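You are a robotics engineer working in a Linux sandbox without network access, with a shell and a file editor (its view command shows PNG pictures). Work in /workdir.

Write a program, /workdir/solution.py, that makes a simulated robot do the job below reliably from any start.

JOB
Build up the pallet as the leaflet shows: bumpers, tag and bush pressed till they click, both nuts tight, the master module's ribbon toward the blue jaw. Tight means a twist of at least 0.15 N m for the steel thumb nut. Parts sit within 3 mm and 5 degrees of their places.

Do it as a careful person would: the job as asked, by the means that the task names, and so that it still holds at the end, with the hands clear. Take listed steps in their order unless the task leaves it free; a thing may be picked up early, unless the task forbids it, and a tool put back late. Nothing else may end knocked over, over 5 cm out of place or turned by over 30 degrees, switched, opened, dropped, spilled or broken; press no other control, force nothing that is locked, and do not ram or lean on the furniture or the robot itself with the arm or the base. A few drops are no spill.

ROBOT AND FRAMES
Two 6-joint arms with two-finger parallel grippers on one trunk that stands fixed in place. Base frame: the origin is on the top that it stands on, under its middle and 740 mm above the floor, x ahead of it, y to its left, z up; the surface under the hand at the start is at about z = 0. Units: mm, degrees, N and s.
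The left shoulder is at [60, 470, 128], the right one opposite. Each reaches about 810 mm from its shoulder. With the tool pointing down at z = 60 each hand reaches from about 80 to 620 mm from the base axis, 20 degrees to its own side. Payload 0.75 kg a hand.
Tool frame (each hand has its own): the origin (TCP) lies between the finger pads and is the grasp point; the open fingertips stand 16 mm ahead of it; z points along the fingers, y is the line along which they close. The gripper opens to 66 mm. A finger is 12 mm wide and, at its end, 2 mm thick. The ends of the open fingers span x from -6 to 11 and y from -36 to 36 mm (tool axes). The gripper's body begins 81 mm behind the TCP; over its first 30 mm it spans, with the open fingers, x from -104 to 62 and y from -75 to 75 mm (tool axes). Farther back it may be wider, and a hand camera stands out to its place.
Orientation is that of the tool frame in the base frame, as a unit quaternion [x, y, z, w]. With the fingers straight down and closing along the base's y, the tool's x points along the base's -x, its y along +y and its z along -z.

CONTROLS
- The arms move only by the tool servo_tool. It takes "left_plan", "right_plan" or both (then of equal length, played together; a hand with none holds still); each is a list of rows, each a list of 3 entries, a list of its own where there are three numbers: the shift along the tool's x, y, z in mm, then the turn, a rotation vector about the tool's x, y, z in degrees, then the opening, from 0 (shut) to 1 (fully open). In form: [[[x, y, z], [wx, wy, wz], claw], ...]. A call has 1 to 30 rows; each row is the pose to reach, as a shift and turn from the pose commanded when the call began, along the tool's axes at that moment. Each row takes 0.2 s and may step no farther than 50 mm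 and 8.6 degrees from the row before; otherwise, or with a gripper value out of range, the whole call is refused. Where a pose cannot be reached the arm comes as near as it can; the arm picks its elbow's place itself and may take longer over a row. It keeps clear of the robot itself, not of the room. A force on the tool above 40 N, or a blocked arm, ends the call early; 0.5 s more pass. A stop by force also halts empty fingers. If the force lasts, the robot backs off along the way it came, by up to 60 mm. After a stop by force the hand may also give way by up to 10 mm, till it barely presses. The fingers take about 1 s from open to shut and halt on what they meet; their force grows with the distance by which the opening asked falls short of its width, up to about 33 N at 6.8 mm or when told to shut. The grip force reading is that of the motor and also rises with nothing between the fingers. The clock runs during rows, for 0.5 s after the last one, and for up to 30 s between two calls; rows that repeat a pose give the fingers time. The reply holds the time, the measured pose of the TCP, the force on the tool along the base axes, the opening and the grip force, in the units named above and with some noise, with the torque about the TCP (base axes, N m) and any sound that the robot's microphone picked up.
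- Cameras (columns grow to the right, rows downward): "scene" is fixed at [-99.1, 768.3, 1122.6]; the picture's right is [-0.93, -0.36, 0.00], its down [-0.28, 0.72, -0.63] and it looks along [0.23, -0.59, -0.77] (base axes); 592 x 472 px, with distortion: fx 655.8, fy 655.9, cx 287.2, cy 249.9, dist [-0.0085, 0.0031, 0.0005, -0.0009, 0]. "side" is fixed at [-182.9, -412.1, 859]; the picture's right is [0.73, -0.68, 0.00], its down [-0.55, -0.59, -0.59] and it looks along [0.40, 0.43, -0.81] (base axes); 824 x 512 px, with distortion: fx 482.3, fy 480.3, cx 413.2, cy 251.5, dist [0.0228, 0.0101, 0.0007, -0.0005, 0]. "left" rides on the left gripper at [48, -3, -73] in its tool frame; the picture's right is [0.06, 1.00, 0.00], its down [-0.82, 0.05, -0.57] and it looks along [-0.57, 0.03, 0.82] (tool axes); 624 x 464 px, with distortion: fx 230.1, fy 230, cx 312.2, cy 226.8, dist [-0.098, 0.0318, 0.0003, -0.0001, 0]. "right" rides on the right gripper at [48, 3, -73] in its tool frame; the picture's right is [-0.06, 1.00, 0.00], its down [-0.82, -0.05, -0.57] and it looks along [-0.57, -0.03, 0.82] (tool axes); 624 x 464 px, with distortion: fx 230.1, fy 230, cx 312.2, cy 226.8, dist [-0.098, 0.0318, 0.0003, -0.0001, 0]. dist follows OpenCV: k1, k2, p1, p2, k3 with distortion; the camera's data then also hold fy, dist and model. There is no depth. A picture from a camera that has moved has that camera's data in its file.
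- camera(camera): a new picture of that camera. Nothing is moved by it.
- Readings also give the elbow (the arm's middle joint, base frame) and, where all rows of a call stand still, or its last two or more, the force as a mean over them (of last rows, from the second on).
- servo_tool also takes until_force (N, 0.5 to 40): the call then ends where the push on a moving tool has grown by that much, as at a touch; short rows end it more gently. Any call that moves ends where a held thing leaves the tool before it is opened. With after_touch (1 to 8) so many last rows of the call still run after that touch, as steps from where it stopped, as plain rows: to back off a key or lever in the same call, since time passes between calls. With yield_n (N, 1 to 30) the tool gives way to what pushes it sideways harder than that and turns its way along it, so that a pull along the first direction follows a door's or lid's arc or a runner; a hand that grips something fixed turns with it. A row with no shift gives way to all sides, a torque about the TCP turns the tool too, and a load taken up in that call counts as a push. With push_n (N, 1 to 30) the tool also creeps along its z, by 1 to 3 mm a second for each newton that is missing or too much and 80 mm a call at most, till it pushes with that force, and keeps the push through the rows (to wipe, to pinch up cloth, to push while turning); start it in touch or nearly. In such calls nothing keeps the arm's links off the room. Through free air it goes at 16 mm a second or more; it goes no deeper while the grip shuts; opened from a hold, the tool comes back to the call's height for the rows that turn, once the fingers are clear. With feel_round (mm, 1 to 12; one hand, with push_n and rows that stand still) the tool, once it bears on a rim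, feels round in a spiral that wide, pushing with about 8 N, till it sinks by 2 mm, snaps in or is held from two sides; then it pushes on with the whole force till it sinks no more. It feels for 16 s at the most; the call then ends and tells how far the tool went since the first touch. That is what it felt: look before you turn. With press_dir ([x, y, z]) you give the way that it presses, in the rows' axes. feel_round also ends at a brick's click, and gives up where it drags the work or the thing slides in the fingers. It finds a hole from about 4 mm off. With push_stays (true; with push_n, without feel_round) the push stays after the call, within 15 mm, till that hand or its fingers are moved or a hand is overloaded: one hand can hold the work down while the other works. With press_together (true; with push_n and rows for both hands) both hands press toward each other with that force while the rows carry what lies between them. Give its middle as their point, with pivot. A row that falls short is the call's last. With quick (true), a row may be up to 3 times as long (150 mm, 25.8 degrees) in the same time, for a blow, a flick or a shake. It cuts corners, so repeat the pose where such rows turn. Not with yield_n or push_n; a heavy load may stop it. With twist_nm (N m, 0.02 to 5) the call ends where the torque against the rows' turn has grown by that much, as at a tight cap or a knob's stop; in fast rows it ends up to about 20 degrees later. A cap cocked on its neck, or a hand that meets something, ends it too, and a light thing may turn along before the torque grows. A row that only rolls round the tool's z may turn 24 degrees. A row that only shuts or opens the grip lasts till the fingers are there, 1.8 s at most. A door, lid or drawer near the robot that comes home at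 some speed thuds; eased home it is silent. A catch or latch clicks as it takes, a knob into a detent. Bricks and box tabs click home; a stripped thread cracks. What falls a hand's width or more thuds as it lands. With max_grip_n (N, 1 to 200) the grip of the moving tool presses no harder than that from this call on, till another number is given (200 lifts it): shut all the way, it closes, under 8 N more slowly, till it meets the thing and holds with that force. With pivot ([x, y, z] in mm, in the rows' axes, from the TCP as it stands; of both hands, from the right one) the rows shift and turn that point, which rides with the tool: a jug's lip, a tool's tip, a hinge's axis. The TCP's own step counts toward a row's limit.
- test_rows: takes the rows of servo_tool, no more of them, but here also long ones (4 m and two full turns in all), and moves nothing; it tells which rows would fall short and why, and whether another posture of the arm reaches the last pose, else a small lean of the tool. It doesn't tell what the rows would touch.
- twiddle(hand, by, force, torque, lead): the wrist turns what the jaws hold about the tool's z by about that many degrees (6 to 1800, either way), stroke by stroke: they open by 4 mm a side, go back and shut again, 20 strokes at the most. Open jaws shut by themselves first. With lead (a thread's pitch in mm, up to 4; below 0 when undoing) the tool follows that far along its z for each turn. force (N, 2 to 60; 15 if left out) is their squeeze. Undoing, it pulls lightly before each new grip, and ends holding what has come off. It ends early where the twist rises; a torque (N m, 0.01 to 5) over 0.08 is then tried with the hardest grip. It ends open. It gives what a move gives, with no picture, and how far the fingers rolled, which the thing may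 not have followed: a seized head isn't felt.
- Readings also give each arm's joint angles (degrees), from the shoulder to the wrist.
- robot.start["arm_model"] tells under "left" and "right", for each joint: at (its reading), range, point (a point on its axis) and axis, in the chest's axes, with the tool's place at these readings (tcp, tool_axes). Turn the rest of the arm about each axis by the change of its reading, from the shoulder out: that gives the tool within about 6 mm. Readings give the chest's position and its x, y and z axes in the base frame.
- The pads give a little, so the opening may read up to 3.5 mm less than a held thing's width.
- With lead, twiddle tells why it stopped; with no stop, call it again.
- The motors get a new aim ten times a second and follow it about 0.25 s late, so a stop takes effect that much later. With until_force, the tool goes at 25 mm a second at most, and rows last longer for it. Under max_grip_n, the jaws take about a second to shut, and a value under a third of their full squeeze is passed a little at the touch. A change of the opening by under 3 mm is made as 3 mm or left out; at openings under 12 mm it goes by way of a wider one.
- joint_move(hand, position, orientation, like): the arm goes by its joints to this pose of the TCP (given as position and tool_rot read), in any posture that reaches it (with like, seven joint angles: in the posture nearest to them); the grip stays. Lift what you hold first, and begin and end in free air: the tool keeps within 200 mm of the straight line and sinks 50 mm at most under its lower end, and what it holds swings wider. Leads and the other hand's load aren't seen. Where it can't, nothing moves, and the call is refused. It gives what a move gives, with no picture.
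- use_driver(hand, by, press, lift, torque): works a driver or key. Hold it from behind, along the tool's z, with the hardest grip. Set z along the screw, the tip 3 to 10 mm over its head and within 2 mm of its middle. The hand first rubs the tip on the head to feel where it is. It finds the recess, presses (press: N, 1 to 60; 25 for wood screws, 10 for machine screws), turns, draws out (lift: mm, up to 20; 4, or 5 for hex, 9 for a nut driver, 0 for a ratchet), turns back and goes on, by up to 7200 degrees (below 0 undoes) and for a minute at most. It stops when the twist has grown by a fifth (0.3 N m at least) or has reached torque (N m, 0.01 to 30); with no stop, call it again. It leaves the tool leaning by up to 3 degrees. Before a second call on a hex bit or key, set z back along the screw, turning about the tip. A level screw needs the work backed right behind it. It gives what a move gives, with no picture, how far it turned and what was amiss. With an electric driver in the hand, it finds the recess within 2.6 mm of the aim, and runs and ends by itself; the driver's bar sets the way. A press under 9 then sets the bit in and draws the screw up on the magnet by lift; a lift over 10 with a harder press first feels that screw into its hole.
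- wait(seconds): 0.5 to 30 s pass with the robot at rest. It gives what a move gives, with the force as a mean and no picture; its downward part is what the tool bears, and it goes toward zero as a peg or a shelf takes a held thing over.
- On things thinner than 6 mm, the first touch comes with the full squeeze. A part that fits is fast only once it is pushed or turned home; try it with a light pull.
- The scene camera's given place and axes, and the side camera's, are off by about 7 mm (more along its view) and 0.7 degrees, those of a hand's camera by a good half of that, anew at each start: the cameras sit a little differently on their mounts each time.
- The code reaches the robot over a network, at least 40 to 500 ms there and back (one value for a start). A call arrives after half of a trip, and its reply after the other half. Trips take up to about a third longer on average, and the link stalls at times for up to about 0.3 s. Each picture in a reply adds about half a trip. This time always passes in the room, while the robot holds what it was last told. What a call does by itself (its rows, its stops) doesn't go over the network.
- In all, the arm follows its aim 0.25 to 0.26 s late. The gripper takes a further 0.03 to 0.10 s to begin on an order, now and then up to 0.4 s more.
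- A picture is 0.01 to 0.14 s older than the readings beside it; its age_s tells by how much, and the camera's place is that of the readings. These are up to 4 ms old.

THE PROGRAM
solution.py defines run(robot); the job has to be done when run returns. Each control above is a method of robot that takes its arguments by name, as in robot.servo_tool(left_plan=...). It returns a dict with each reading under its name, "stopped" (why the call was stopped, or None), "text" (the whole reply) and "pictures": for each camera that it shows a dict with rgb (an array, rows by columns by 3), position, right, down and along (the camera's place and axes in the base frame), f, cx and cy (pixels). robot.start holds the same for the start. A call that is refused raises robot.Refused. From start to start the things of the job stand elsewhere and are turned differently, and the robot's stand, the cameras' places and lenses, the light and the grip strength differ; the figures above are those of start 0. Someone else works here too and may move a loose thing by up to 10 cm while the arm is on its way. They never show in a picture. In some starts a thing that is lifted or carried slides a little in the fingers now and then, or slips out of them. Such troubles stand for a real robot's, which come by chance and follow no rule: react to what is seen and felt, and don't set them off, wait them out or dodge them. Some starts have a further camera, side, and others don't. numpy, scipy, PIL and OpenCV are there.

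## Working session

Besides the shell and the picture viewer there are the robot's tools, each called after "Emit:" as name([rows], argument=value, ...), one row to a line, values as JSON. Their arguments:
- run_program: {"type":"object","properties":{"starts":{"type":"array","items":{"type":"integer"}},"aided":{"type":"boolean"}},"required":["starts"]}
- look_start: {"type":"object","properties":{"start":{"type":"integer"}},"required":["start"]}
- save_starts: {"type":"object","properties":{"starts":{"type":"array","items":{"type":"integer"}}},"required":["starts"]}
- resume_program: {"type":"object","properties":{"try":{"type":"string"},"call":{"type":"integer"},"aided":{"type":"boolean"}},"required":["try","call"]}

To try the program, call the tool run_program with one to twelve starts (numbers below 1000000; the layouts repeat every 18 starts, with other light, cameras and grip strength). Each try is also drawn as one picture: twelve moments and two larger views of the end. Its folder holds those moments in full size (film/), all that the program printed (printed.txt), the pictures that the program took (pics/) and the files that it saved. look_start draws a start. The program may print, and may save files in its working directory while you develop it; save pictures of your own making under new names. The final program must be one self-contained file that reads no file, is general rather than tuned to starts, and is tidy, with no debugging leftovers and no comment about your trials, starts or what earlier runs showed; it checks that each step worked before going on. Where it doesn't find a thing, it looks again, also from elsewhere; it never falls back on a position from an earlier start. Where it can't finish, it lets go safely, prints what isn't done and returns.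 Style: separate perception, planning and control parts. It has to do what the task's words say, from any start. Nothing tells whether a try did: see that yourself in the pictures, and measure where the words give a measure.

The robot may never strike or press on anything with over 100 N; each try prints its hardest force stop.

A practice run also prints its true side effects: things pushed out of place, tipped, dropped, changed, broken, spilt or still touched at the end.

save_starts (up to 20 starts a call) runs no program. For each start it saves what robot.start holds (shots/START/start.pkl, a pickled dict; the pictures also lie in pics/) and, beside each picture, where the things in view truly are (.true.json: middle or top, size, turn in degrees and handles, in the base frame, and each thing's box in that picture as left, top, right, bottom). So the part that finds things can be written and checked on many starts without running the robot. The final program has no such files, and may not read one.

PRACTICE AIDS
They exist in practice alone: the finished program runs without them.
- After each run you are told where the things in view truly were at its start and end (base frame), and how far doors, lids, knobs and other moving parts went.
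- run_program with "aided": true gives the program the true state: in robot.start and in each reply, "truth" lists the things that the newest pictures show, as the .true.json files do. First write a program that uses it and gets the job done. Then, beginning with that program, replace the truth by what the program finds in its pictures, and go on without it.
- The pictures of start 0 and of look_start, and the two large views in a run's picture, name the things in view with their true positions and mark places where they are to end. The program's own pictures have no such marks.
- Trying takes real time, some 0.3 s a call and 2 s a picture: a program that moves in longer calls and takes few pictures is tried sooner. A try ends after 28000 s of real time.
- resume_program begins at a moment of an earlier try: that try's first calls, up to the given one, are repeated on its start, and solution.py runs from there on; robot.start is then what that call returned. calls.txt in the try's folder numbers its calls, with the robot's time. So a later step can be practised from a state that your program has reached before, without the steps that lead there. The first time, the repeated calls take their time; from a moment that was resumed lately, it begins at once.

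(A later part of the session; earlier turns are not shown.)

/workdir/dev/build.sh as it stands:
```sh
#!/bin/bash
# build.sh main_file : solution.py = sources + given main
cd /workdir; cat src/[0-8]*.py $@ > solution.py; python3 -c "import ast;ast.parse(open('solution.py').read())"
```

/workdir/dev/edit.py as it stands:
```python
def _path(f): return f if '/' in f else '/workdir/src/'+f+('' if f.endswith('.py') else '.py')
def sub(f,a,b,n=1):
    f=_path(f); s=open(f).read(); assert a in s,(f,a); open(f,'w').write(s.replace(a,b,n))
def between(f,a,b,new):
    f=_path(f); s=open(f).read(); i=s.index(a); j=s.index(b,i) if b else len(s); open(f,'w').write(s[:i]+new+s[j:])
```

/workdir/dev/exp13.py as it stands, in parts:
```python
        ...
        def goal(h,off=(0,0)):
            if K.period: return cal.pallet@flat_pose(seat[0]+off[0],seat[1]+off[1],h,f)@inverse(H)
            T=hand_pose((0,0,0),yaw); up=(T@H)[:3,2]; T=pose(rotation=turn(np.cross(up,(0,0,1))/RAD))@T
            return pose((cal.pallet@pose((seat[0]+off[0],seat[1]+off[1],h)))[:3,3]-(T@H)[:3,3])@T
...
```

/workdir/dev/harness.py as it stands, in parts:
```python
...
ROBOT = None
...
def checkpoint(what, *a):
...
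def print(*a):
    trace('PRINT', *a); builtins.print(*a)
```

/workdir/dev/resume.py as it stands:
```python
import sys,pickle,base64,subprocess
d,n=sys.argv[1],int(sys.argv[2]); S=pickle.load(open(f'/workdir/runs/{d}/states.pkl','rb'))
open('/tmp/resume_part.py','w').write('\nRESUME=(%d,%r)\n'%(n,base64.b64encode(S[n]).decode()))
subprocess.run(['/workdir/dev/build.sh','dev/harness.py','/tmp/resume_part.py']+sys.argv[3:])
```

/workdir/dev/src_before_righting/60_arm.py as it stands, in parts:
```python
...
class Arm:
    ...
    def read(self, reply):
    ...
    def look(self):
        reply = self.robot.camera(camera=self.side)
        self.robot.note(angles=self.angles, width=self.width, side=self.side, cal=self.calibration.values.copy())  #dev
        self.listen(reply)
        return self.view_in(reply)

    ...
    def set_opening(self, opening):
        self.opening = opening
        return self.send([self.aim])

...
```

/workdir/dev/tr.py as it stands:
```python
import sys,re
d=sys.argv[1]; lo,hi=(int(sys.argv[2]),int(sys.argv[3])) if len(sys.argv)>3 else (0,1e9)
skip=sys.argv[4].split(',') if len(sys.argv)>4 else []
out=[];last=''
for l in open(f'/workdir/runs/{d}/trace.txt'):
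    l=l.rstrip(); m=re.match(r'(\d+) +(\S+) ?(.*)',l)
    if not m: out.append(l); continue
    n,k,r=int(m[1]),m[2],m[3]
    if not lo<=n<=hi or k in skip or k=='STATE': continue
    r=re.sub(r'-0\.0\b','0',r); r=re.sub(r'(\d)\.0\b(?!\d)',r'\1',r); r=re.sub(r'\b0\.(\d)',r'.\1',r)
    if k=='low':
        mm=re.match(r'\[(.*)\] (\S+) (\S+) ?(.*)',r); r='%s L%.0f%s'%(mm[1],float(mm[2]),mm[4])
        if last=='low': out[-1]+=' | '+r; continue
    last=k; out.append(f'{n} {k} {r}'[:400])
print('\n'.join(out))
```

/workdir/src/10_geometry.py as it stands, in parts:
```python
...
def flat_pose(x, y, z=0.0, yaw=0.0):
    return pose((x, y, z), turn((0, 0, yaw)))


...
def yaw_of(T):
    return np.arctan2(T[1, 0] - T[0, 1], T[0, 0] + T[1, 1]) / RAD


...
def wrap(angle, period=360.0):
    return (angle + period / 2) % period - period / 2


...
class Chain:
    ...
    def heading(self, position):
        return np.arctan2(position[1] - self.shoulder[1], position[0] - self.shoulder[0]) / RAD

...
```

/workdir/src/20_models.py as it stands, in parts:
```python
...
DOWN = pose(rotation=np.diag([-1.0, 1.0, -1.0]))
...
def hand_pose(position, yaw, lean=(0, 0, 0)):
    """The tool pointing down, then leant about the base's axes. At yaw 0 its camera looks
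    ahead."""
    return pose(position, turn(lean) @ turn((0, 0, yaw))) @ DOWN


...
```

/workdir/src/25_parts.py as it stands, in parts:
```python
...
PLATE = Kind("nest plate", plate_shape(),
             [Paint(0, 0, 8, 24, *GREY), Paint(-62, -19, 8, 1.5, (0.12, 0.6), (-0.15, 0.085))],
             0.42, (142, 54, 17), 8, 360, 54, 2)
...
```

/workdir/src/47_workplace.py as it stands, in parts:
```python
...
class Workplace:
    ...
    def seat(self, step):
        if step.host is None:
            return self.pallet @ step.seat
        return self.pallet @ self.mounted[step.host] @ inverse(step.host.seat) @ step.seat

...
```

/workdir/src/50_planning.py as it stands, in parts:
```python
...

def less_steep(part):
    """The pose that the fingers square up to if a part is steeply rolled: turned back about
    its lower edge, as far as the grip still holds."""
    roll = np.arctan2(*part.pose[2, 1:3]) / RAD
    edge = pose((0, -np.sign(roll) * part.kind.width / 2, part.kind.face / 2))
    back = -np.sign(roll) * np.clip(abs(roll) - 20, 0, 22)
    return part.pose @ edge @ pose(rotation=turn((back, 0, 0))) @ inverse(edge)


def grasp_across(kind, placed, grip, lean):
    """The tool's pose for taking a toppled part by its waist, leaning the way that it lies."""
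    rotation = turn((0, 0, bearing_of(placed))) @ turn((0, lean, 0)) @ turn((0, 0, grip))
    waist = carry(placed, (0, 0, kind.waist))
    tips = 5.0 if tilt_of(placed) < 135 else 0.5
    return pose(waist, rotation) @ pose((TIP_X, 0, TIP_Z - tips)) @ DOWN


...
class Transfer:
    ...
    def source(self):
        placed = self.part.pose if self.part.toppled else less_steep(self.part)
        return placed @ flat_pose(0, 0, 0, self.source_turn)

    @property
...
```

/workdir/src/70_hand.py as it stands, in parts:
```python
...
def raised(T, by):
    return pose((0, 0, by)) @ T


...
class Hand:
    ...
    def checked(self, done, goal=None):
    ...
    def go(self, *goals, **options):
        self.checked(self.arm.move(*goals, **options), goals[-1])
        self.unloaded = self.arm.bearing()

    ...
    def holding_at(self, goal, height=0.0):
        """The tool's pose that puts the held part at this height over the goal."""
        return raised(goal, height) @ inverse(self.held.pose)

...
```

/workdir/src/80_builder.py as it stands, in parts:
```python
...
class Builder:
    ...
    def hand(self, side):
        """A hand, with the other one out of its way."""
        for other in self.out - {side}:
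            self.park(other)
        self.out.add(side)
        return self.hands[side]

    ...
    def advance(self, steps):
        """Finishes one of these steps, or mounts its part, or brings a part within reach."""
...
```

```bash
cd /workdir && cat > /tmp/e.py <<'E'
exec(open('/workdir/dev/edit.py').read())
between('50_planning','def less_steep(','def grasp_across(','')
sub('50_planning','''        placed = self.part.pose if self.part.toppled else less_steep(self.part)
        return placed @ flat_pose(0, 0, 0, self.source_turn)
''','''        return self.part.pose @ flat_pose(0, 0, 0, self.source_turn)
''')
E
python3 /tmp/e.py; cat > dev/exp_plate.py <<'E'

SHARES=[0.3,0.45,0.6,0.75,0.9,1.0,0.52,0.68]
_insert=Hand.insert
def plate_truth(hand):
    hand.arm.look(); print('   truth',[(t['name'][-6:],t['centre'],t['yaw'],t['tilt']) for t in ROBOT.truth if 'plate' in t['name'] or t['tilt']>5])
def insert(self,step,seat_turn):
    if step.kind is PLATE and SHARES:
        share=SHARES.pop(0); goal=self.holding_at(self.workplace.seat(step)@flat_pose(0,0,0,seat_turn),step.entry-step.seat[2,3]+33)
        T=self.arm.tool; self.go(raised(T,goal[2,3]-T[2,3]),speed=20); T=self.arm.tool
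        h=[wrap(yaw_of(X@DOWN)-self.arm.chain.heading(X[:3,3])) for X in (T,goal)]
        p=T[:3,3]+share*(goal[:3,3]-T[:3,3]); self.go(hand_pose(p,h[0]+share*(h[1]-h[0])+self.arm.chain.heading(p)))
        print('DROP',share); self.go(hand_pose(p+0.1*(goal[:3,3]-T[:3,3]),h[0]+(share+.1)*(h[1]-h[0])+self.arm.chain.heading(p)),opening=66,speed=10); plate_truth(self); self.arm.set_opening(0); self.checked(True)
    _insert(self,step,seat_turn)
Hand.insert=insert
def experiment(b):
    b.stages=b.stages[:6]; Builder.SPARE_MOVES=40; fails=0
    import random; random.Random(int(ROBOT.n)).shuffle(SHARES)
    while b.stages[5][0] not in b.done and fails<5:
        checkpoint('state',b)
        try: b.advance(b.stages[5])
        except Setback as e:
            print('Setback',e); fails=0 if 'slipped' in str(e) else fails+1
E
for r in 35 36 41 45 42 43; do grep "=====" runs/034_start$r/trace.txt | grep -A1 "pillar" | tail -1 | cut -c1-60; done; python3 dev/resume.py 034_start36 $(grep "===== .* nest plate" runs/034_start36/trace.txt | head -1 | cut -d' ' -f1) dev/exp_plate.py
```

```text
374 ===== left nest plate at (0, 0) [346.4 326.6 5.1] 10.29
338 ===== left nest plate at (0, 0) [360.4 336.6 3.1] 10.34
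344 ===== left nest plate at (0, 0) [322.6 309.2 5.5] 10.87
344 ===== left nest plate at (0, 0) [328.9 251.4 2.7] 10.91
370 ===== left nest plate at (0, 0) [338.2 388.7 5.2] 10.26
350 ===== left nest plate at (0, 0) [368.4 315.8 3.9] 12.01
```

Emit:
resume_program(try="034_start36", call=338, aided=true)

```text
start 36: the program ran to its end; ended at 824 s after 144 calls; force stops 0; side effects: none; picture: runs/036_start36/film.png
truly, at the start (base frame, mm): switch target middle [201.0, -188.0, 10.0], turned 17.0 degrees; spacer pillar middle [269.0, 376.0, 14.0], turned -70.0 degrees; spacer pillar middle [249.0, -346.0, 14.0], turned -73.0 degrees; nest plate middle [352.0, 331.0, 13.0], turned -70.0 degrees; nest insert middle [269.0, -183.0, 11.0], turned -73.0 degrees; jaw block middle [290.0, -249.0, 15.0], turned -73.0 degrees; master module middle [310.0, -313.0, 18.0], turned 107.0 degrees; lens sleeve middle [313.0, 254.0, 16.0], turned -70.0 degrees; corner bumper middle [208.0, 354.0, 11.0], turned -70.0 degrees; corner bumper middle [187.0, -365.0, 11.0], turned -73.0 degrees; corner bumper middle [228.0, 299.0, 11.0], turned -70.0 degrees; corner bumper middle [170.0, -309.0, 11.0], turned -73.0 degrees; steel thumb nut middle [289.0, 320.0, 12.0], turned -70.0 degrees; steel thumb nut middle [232.0, -288.0, 12.0], turned -73.0 degrees; data tag middle [249.0, 241.0, 11.0], turned -70.0 degrees; sleeve bush middle [152.0, -250.0, 11.0], turned -73.0 degrees
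truly, at the end (base frame, mm): switch target middle [217.0, -26.0, 20.0], turned 91.0 degrees; spacer pillar middle [276.0, 58.0, 24.0], turned -73.0 degrees; spacer pillar middle [276.0, -58.0, 24.0], turned -75.0 degrees; nest plate middle [231.0, -4.0, 29.0], turned -95.0 degrees; nest insert middle [269.0, -183.0, 11.0], turned -73.0 degrees; jaw block middle [290.0, -249.0, 15.0], turned -73.0 degrees; master module middle [310.0, -313.0, 18.0], turned 107.0 degrees; lens sleeve middle [313.0, 254.0, 16.0], turned -70.0 degrees; corner bumper middle [341.0, 66.0, 21.0], turned -26.0 degrees; corner bumper middle [210.0, -66.0, 21.0], turned 121.0 degrees; corner bumper middle [209.0, 66.0, 21.0], turned -102.0 degrees; corner bumper middle [342.0, -66.0, 21.0], turned -119.0 degrees; steel thumb nut middle [289.0, 320.0, 12.0], turned -70.0 degrees; steel thumb nut middle [232.0, -288.0, 12.0], turned -73.0 degrees; data tag middle [217.0, 26.0, 21.0], turned -86.0 degrees; sleeve bush middle [333.0, 0.0, 21.0], turned -73.0 degrees
DROP 0.68
   truth [(' plate', [295.0, 108.0, 34.0], -76.0, 24)]
Setback the nest plate slipped out of the fingers
DROP 1.0
   truth [(' plate', [231.0, -4.0, 29.0], -95.0, 146)]
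Setback the nest plate slipped out of the fingers
Giving up a nest plate is missing
done 9
```

```bash
cd /workdir && python3 dev/tr.py 036_start36 338 400 centre,press,still,found | cut -c1-250 | head -30; sed -i 's/^SHARES=.*/SHARES=[0.08,0.15,0.22,0.3,0.38,0.46,0.55]/' dev/exp_plate.py;  python3 dev/resume.py 034_start36 338 dev/exp_plate.py
```

```text
338 ===== left nest plate at (0, 0) [360.4 336.6 3.1] 10.34
343 again nest plate .76 246 [5.3 -4.2 -1.5 -.3 -1 -1.4]
345 again nest plate .71 265 [.4 -.1 .4 -.1 .1 0]
346 low -.1 .3 2.2 -.1 L0 | .4 .5 -.1 .4 L1
348 closed 53.60 [.7 .3 .7 0 .1 -.3]
350 PRINT DROP .68
352 PRINT    truth (( plate (295.00 108.00 34.00) -76.00 24))
353 PRINT Setback the nest plate slipped out of the fingers
355 plate .17 177 [231.3 137.9 -6.7] 89.50
355 plate .83 260 [294 104.8 26.9] 24.55
355 ===== left (relay [110 104]) [297 106.6 26.1] 8.35
358 again nest plate .86 232 [-1 .3 -1.4 .4 .2 .2]
360 again nest plate .89 251 [.3 -.1 .2 -.1 0 -.1]
361 low 1.5 -.2 2.2 .1 L0 | 0 -.2 -.4 .2 L0
363 closed 53.60 [0 -.2 .3 -.1 -.1 .2]
367 held (.79 .79) 258 [-.2 0 -.2 -.1 .3 .2]
368 low 2.9 -.4 5.7 .7 L0 | .8 .7 3.2 .1 L-1 | 0 .3 1.6 -.1 L1 | 0 -.3 -1.5 -.1 L0 | 0 -.3 16.5 -.1 L0 | -.2 0 14.7 -.2 L1 | -.2 0 14.6 -.2 L9
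377 ===== left nest plate at (0, 0) [109.8 104 -.4] 11.15
379 again nest plate .92 245 [-.3 -.4 .1 -.2 -.1 0]
381 again nest plate .85 270 [0 .3 .1 0 0 0]
382 low 1.1 -.6 2.7 .1 L0 | -1.2 -.2 .5 0 L0 | -1.2 -.4 -1 0 L-0
385 closed 53.60 [-.7 .9 1.2 -.2 .1 0]
387 PRINT DROP 1.00
389 PRINT    truth (( plate (231.00 -4.00 29.00) -95.00 146))
390 PRINT Setback the nest plate slipped out of the fingers
394 plate .56 153 [203.7 -21.7 11.7] 68.45
394 plate .38 137 [323.8 115.7 101.5] 27.98
398 plate .27 70 [329.4 187.4 12.3] 52.74
400 plate .12 170 [281.4 257.8 -32.9] 58.95
```

Emit:
resume_program(try="034_start36", call=338, aided=true)

```text
start 36: the program ran to its end; ended at 986 s after 266 calls; force stops 0; side effects: none; picture: runs/037_start36/film.png
truly, at the start (base frame, mm): switch target middle [201.0, -188.0, 10.0], turned 17.0 degrees; spacer pillar middle [269.0, 376.0, 14.0], turned -70.0 degrees; spacer pillar middle [249.0, -346.0, 14.0], turned -73.0 degrees; nest plate middle [352.0, 331.0, 13.0], turned -70.0 degrees; nest insert middle [269.0, -183.0, 11.0], turned -73.0 degrees; jaw block middle [290.0, -249.0, 15.0], turned -73.0 degrees; master module middle [310.0, -313.0, 18.0], turned 107.0 degrees; lens sleeve middle [313.0, 254.0, 16.0], turned -70.0 degrees; corner bumper middle [208.0, 354.0, 11.0], turned -70.0 degrees; corner bumper middle [187.0, -365.0, 11.0], turned -73.0 degrees; corner bumper middle [228.0, 299.0, 11.0], turned -70.0 degrees; corner bumper middle [170.0, -309.0, 11.0], turned -73.0 degrees; steel thumb nut middle [289.0, 320.0, 12.0], turned -70.0 degrees; steel thumb nut middle [232.0, -288.0, 12.0], turned -73.0 degrees; data tag middle [249.0, 241.0, 11.0], turned -70.0 degrees; sleeve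 bush middle [152.0, -250.0, 11.0], turned -73.0 degrees
truly, at the end (base frame, mm): switch target middle [217.0, -26.0, 20.0], turned 92.0 degrees; spacer pillar middle [276.0, 58.0, 24.0], turned -73.0 degrees; spacer pillar middle [275.0, -58.0, 24.0], turned -75.0 degrees; nest plate middle [276.0, 0.0, 43.0], turned -90.0 degrees; nest insert middle [269.0, -183.0, 11.0], turned -73.0 degrees; jaw block middle [290.0, -249.0, 15.0], turned -73.0 degrees; master module middle [310.0, -313.0, 18.0], turned 107.0 degrees; lens sleeve middle [313.0, 254.0, 16.0], turned -70.0 degrees; corner bumper middle [342.0, 66.0, 21.0], turned -27.0 degrees; corner bumper middle [210.0, -66.0, 21.0], turned 121.0 degrees; corner bumper middle [210.0, 66.0, 21.0], turned -102.0 degrees; corner bumper middle [342.0, -66.0, 21.0], turned -119.0 degrees; steel thumb nut middle [289.0, 320.0, 12.0], turned -70.0 degrees; steel thumb nut middle [232.0, -288.0, 12.0], turned -73.0 degrees; data tag middle [218.0, 26.0, 21.0], turned -86.0 degrees; sleeve bush middle [334.0, 0.0, 21.0], turned -73.0 degrees
DROP 0.38
   truth [(' plate', [316.0, 199.0, 25.0], -81.0, 13)]
Setback the nest plate slipped out of the fingers
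DROP 0.55
   truth [(' plate', [171.0, 36.0, 17.0], -85.0, 14)]
Setback the nest plate slipped out of the fingers
DROP 0.15
   truth [(' plate', [128.0, 94.0, 16.0], 155.0, 6)]
Setback the nest plate slipped out of the fingers
DROP 0.46
   truth [(' plate', [184.0, 62.0, 32.0], -158.0, 20)]
Setback the nest plate slipped out of the fingers
DROP 0.22
   truth [(' plate', [142.0, 88.0, 24.0], 164.0, 12)]
Setback the nest plate slipped out of the fingers
DROP 0.3
   truth [(' plate', [148.0, 75.0, 16.0], -68.0, 8)]
Setback the nest plate slipped out of the fingers
DROP 0.08
   truth [(' plate', [122.0, 97.0, 9.0], 144.0, 0)]
Setback the nest plate slipped out of the fingers
done 10
```

```bash
cd /workdir && ls && wc -l src/*.py && cat dev/build.sh && cat dev/harness.py
```

```text
dev
pics
runs
shots
solution.py
src
start0
   289 src/10_geometry.py
    50 src/20_models.py
   191 src/25_parts.py
   181 src/30_edges.py
   105 src/40_calibration.py
   307 src/45_views.py
   254 src/47_workplace.py
   279 src/50_planning.py
   193 src/60_arm.py
   299 src/70_hand.py
   260 src/80_builder.py
  2408 total
#!/bin/bash
# build.sh main_file : solution.py = sources + given main
cd /workdir; cat src/[0-8]*.py $@ > solution.py; python3 -c "import ast;ast.parse(open('solution.py').read())"


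import pickle, time, io, base64, zlib, traceback
np.set_printoptions(precision=1, suppress=True, linewidth=250)
ROBOT = None
def fmt(a):
    if isinstance(a, (float, np.floating)): return '%.2f' % a
    if isinstance(a, np.ndarray): return '[' + ' '.join('%.1f' % v for v in a.ravel()) + ']'
    if isinstance(a, (list, tuple)): return '(' + ' '.join(fmt(v) for v in a) + ')' if len(a) else ''
    return str(a)
def trace(*a):
    if ROBOT is not None and hasattr(ROBOT, 'log'):
        ROBOT.lines.append('%d %s' % (ROBOT.n, ' '.join(fmt(v) for v in a)))
def extra_keys(r):
    return {k: v for k, v in r.items() if not k.startswith(('left_', 'right_', 'chest', 'left j', 'right j')) and k not in ('text', 'pictures', 'truth', 'time') and v is not None}
def things(r):
    t = r.get('truth') or []
    return t['things'] if isinstance(t, dict) else t
class Logged:
    def __init__(s, robot, n=0):
        s.r = robot; s.start = robot.start; s.Refused = robot.Refused; s.log = []; s.lines = []; s.n = n; s.truth = []
    def __getattr__(s, name):
        f = getattr(s.r, name)
        def g(**k):
            s.n += 1
            r = f(**k); light = dict(r)
            light['pictures'] = {c: {a: b for a, b in p.items() if a != 'rgb'} for c, p in (r.get('pictures') or {}).items()}
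            s.log.append(dict(n=s.n, call=name, args=k, reply=light))
            if name == 'camera': s.truth = things(r)
            e = {a: b for a, b in extra_keys(r).items() if (a != 'heard' or 'snap' not in str(b)) and not a.startswith(('stops so','stopped in'))}
            if e and name != 'camera': trace('REPLY', name, e)
            return r
        return g
    def note(s, **k): s.log[-1].update(k)
    def save(s):
        pickle.dump(s.log, open('log.pkl', 'wb')); open('trace.txt', 'w').write('\n'.join(s.lines) + '\n')
def dump_state(b):
    steps = [t for st in b.stages for t in st]
    class P(pickle.Pickler):
        def persistent_id(s, o):
            if o is ROBOT: return ('robot',)
            if o is b.stages: return ('stages',)
            if isinstance(o, Kind): return ('kind', o.name)
            if isinstance(o, Step): return ('step', steps.index(o))
            if o is b.workplace.base_shape: return ('base',)
            if isinstance(o, type) and globals().get(o.__name__) is o: return ('class', o.__name__)
    f = io.BytesIO(); P(f).dump(b); return f.getvalue()
def load_state(data, robot):
    stages = leaflet(); steps = [t for st in stages for t in st]
    class U(pickle.Unpickler):
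        def persistent_load(s, p):
            return {'robot': lambda: robot, 'stages': lambda: stages, 'kind': lambda: [k for k in KINDS if k.name == p[1]][0],
                    'step': lambda: steps[p[1]], 'base': pallet_shape, 'class': lambda: globals()[p[1]]}[p[0]]()
    return U(io.BytesIO(data)).load()
STATES = {}
def checkpoint(what, *a):
    if what == 'state':
        STATES[ROBOT.n] = zlib.compress(dump_state(a[0])); trace('STATE')
    elif ROBOT.truth:
        hand, step = a; p = hand.workplace.seat(step)[:3, 3]
        c = [t for t in ROBOT.truth if t['name'] == step.kind.name]
        if c:
            t = min(c, key=lambda t: norm(np.array(t['centre'][:2]) - p[:2]))
            trace('TRUTH', np.array(t['centre'][:2]) - p[:2], t['foot_top_z'], t['tilt'], t['yaw'])
RESUME = None
def experiment(builder): builder.build()
real_run = run
def run(robot):
    global ROBOT
    ROBOT = Logged(robot, RESUME[0] if RESUME else 0)
    try:
        if RESUME:
            b = load_state(zlib.decompress(base64.b64decode(RESUME[1])), ROBOT)
            try: experiment(b)
            except (Setback,DeadEnd) as e: print('Giving up', e)
            b.withdraw(); print('done', len(b.done))
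        else: real_run(ROBOT)
    except Exception:
        trace(traceback.format_exc()); print(traceback.format_exc()[-600:])
    finally:
        ROBOT.save(); pickle.dump(STATES, open('states.pkl', 'wb'))
import builtins
def print(*a):
    trace('PRINT', *a); builtins.print(*a)
```

```bash
cd /workdir && dev/build.sh dev/harness.py && wc solution.py && ls runs | tail -20
```

```text
  2492  13780 118457 solution.py
031_start31
031_start33
031_start34
032_start28
033_start31
034_start35
034_start36
034_start37
034_start38
034_start39
034_start40
034_start41
034_start42
034_start43
034_start44
034_start45
034_start46
035_start33
036_start36
037_start36
```

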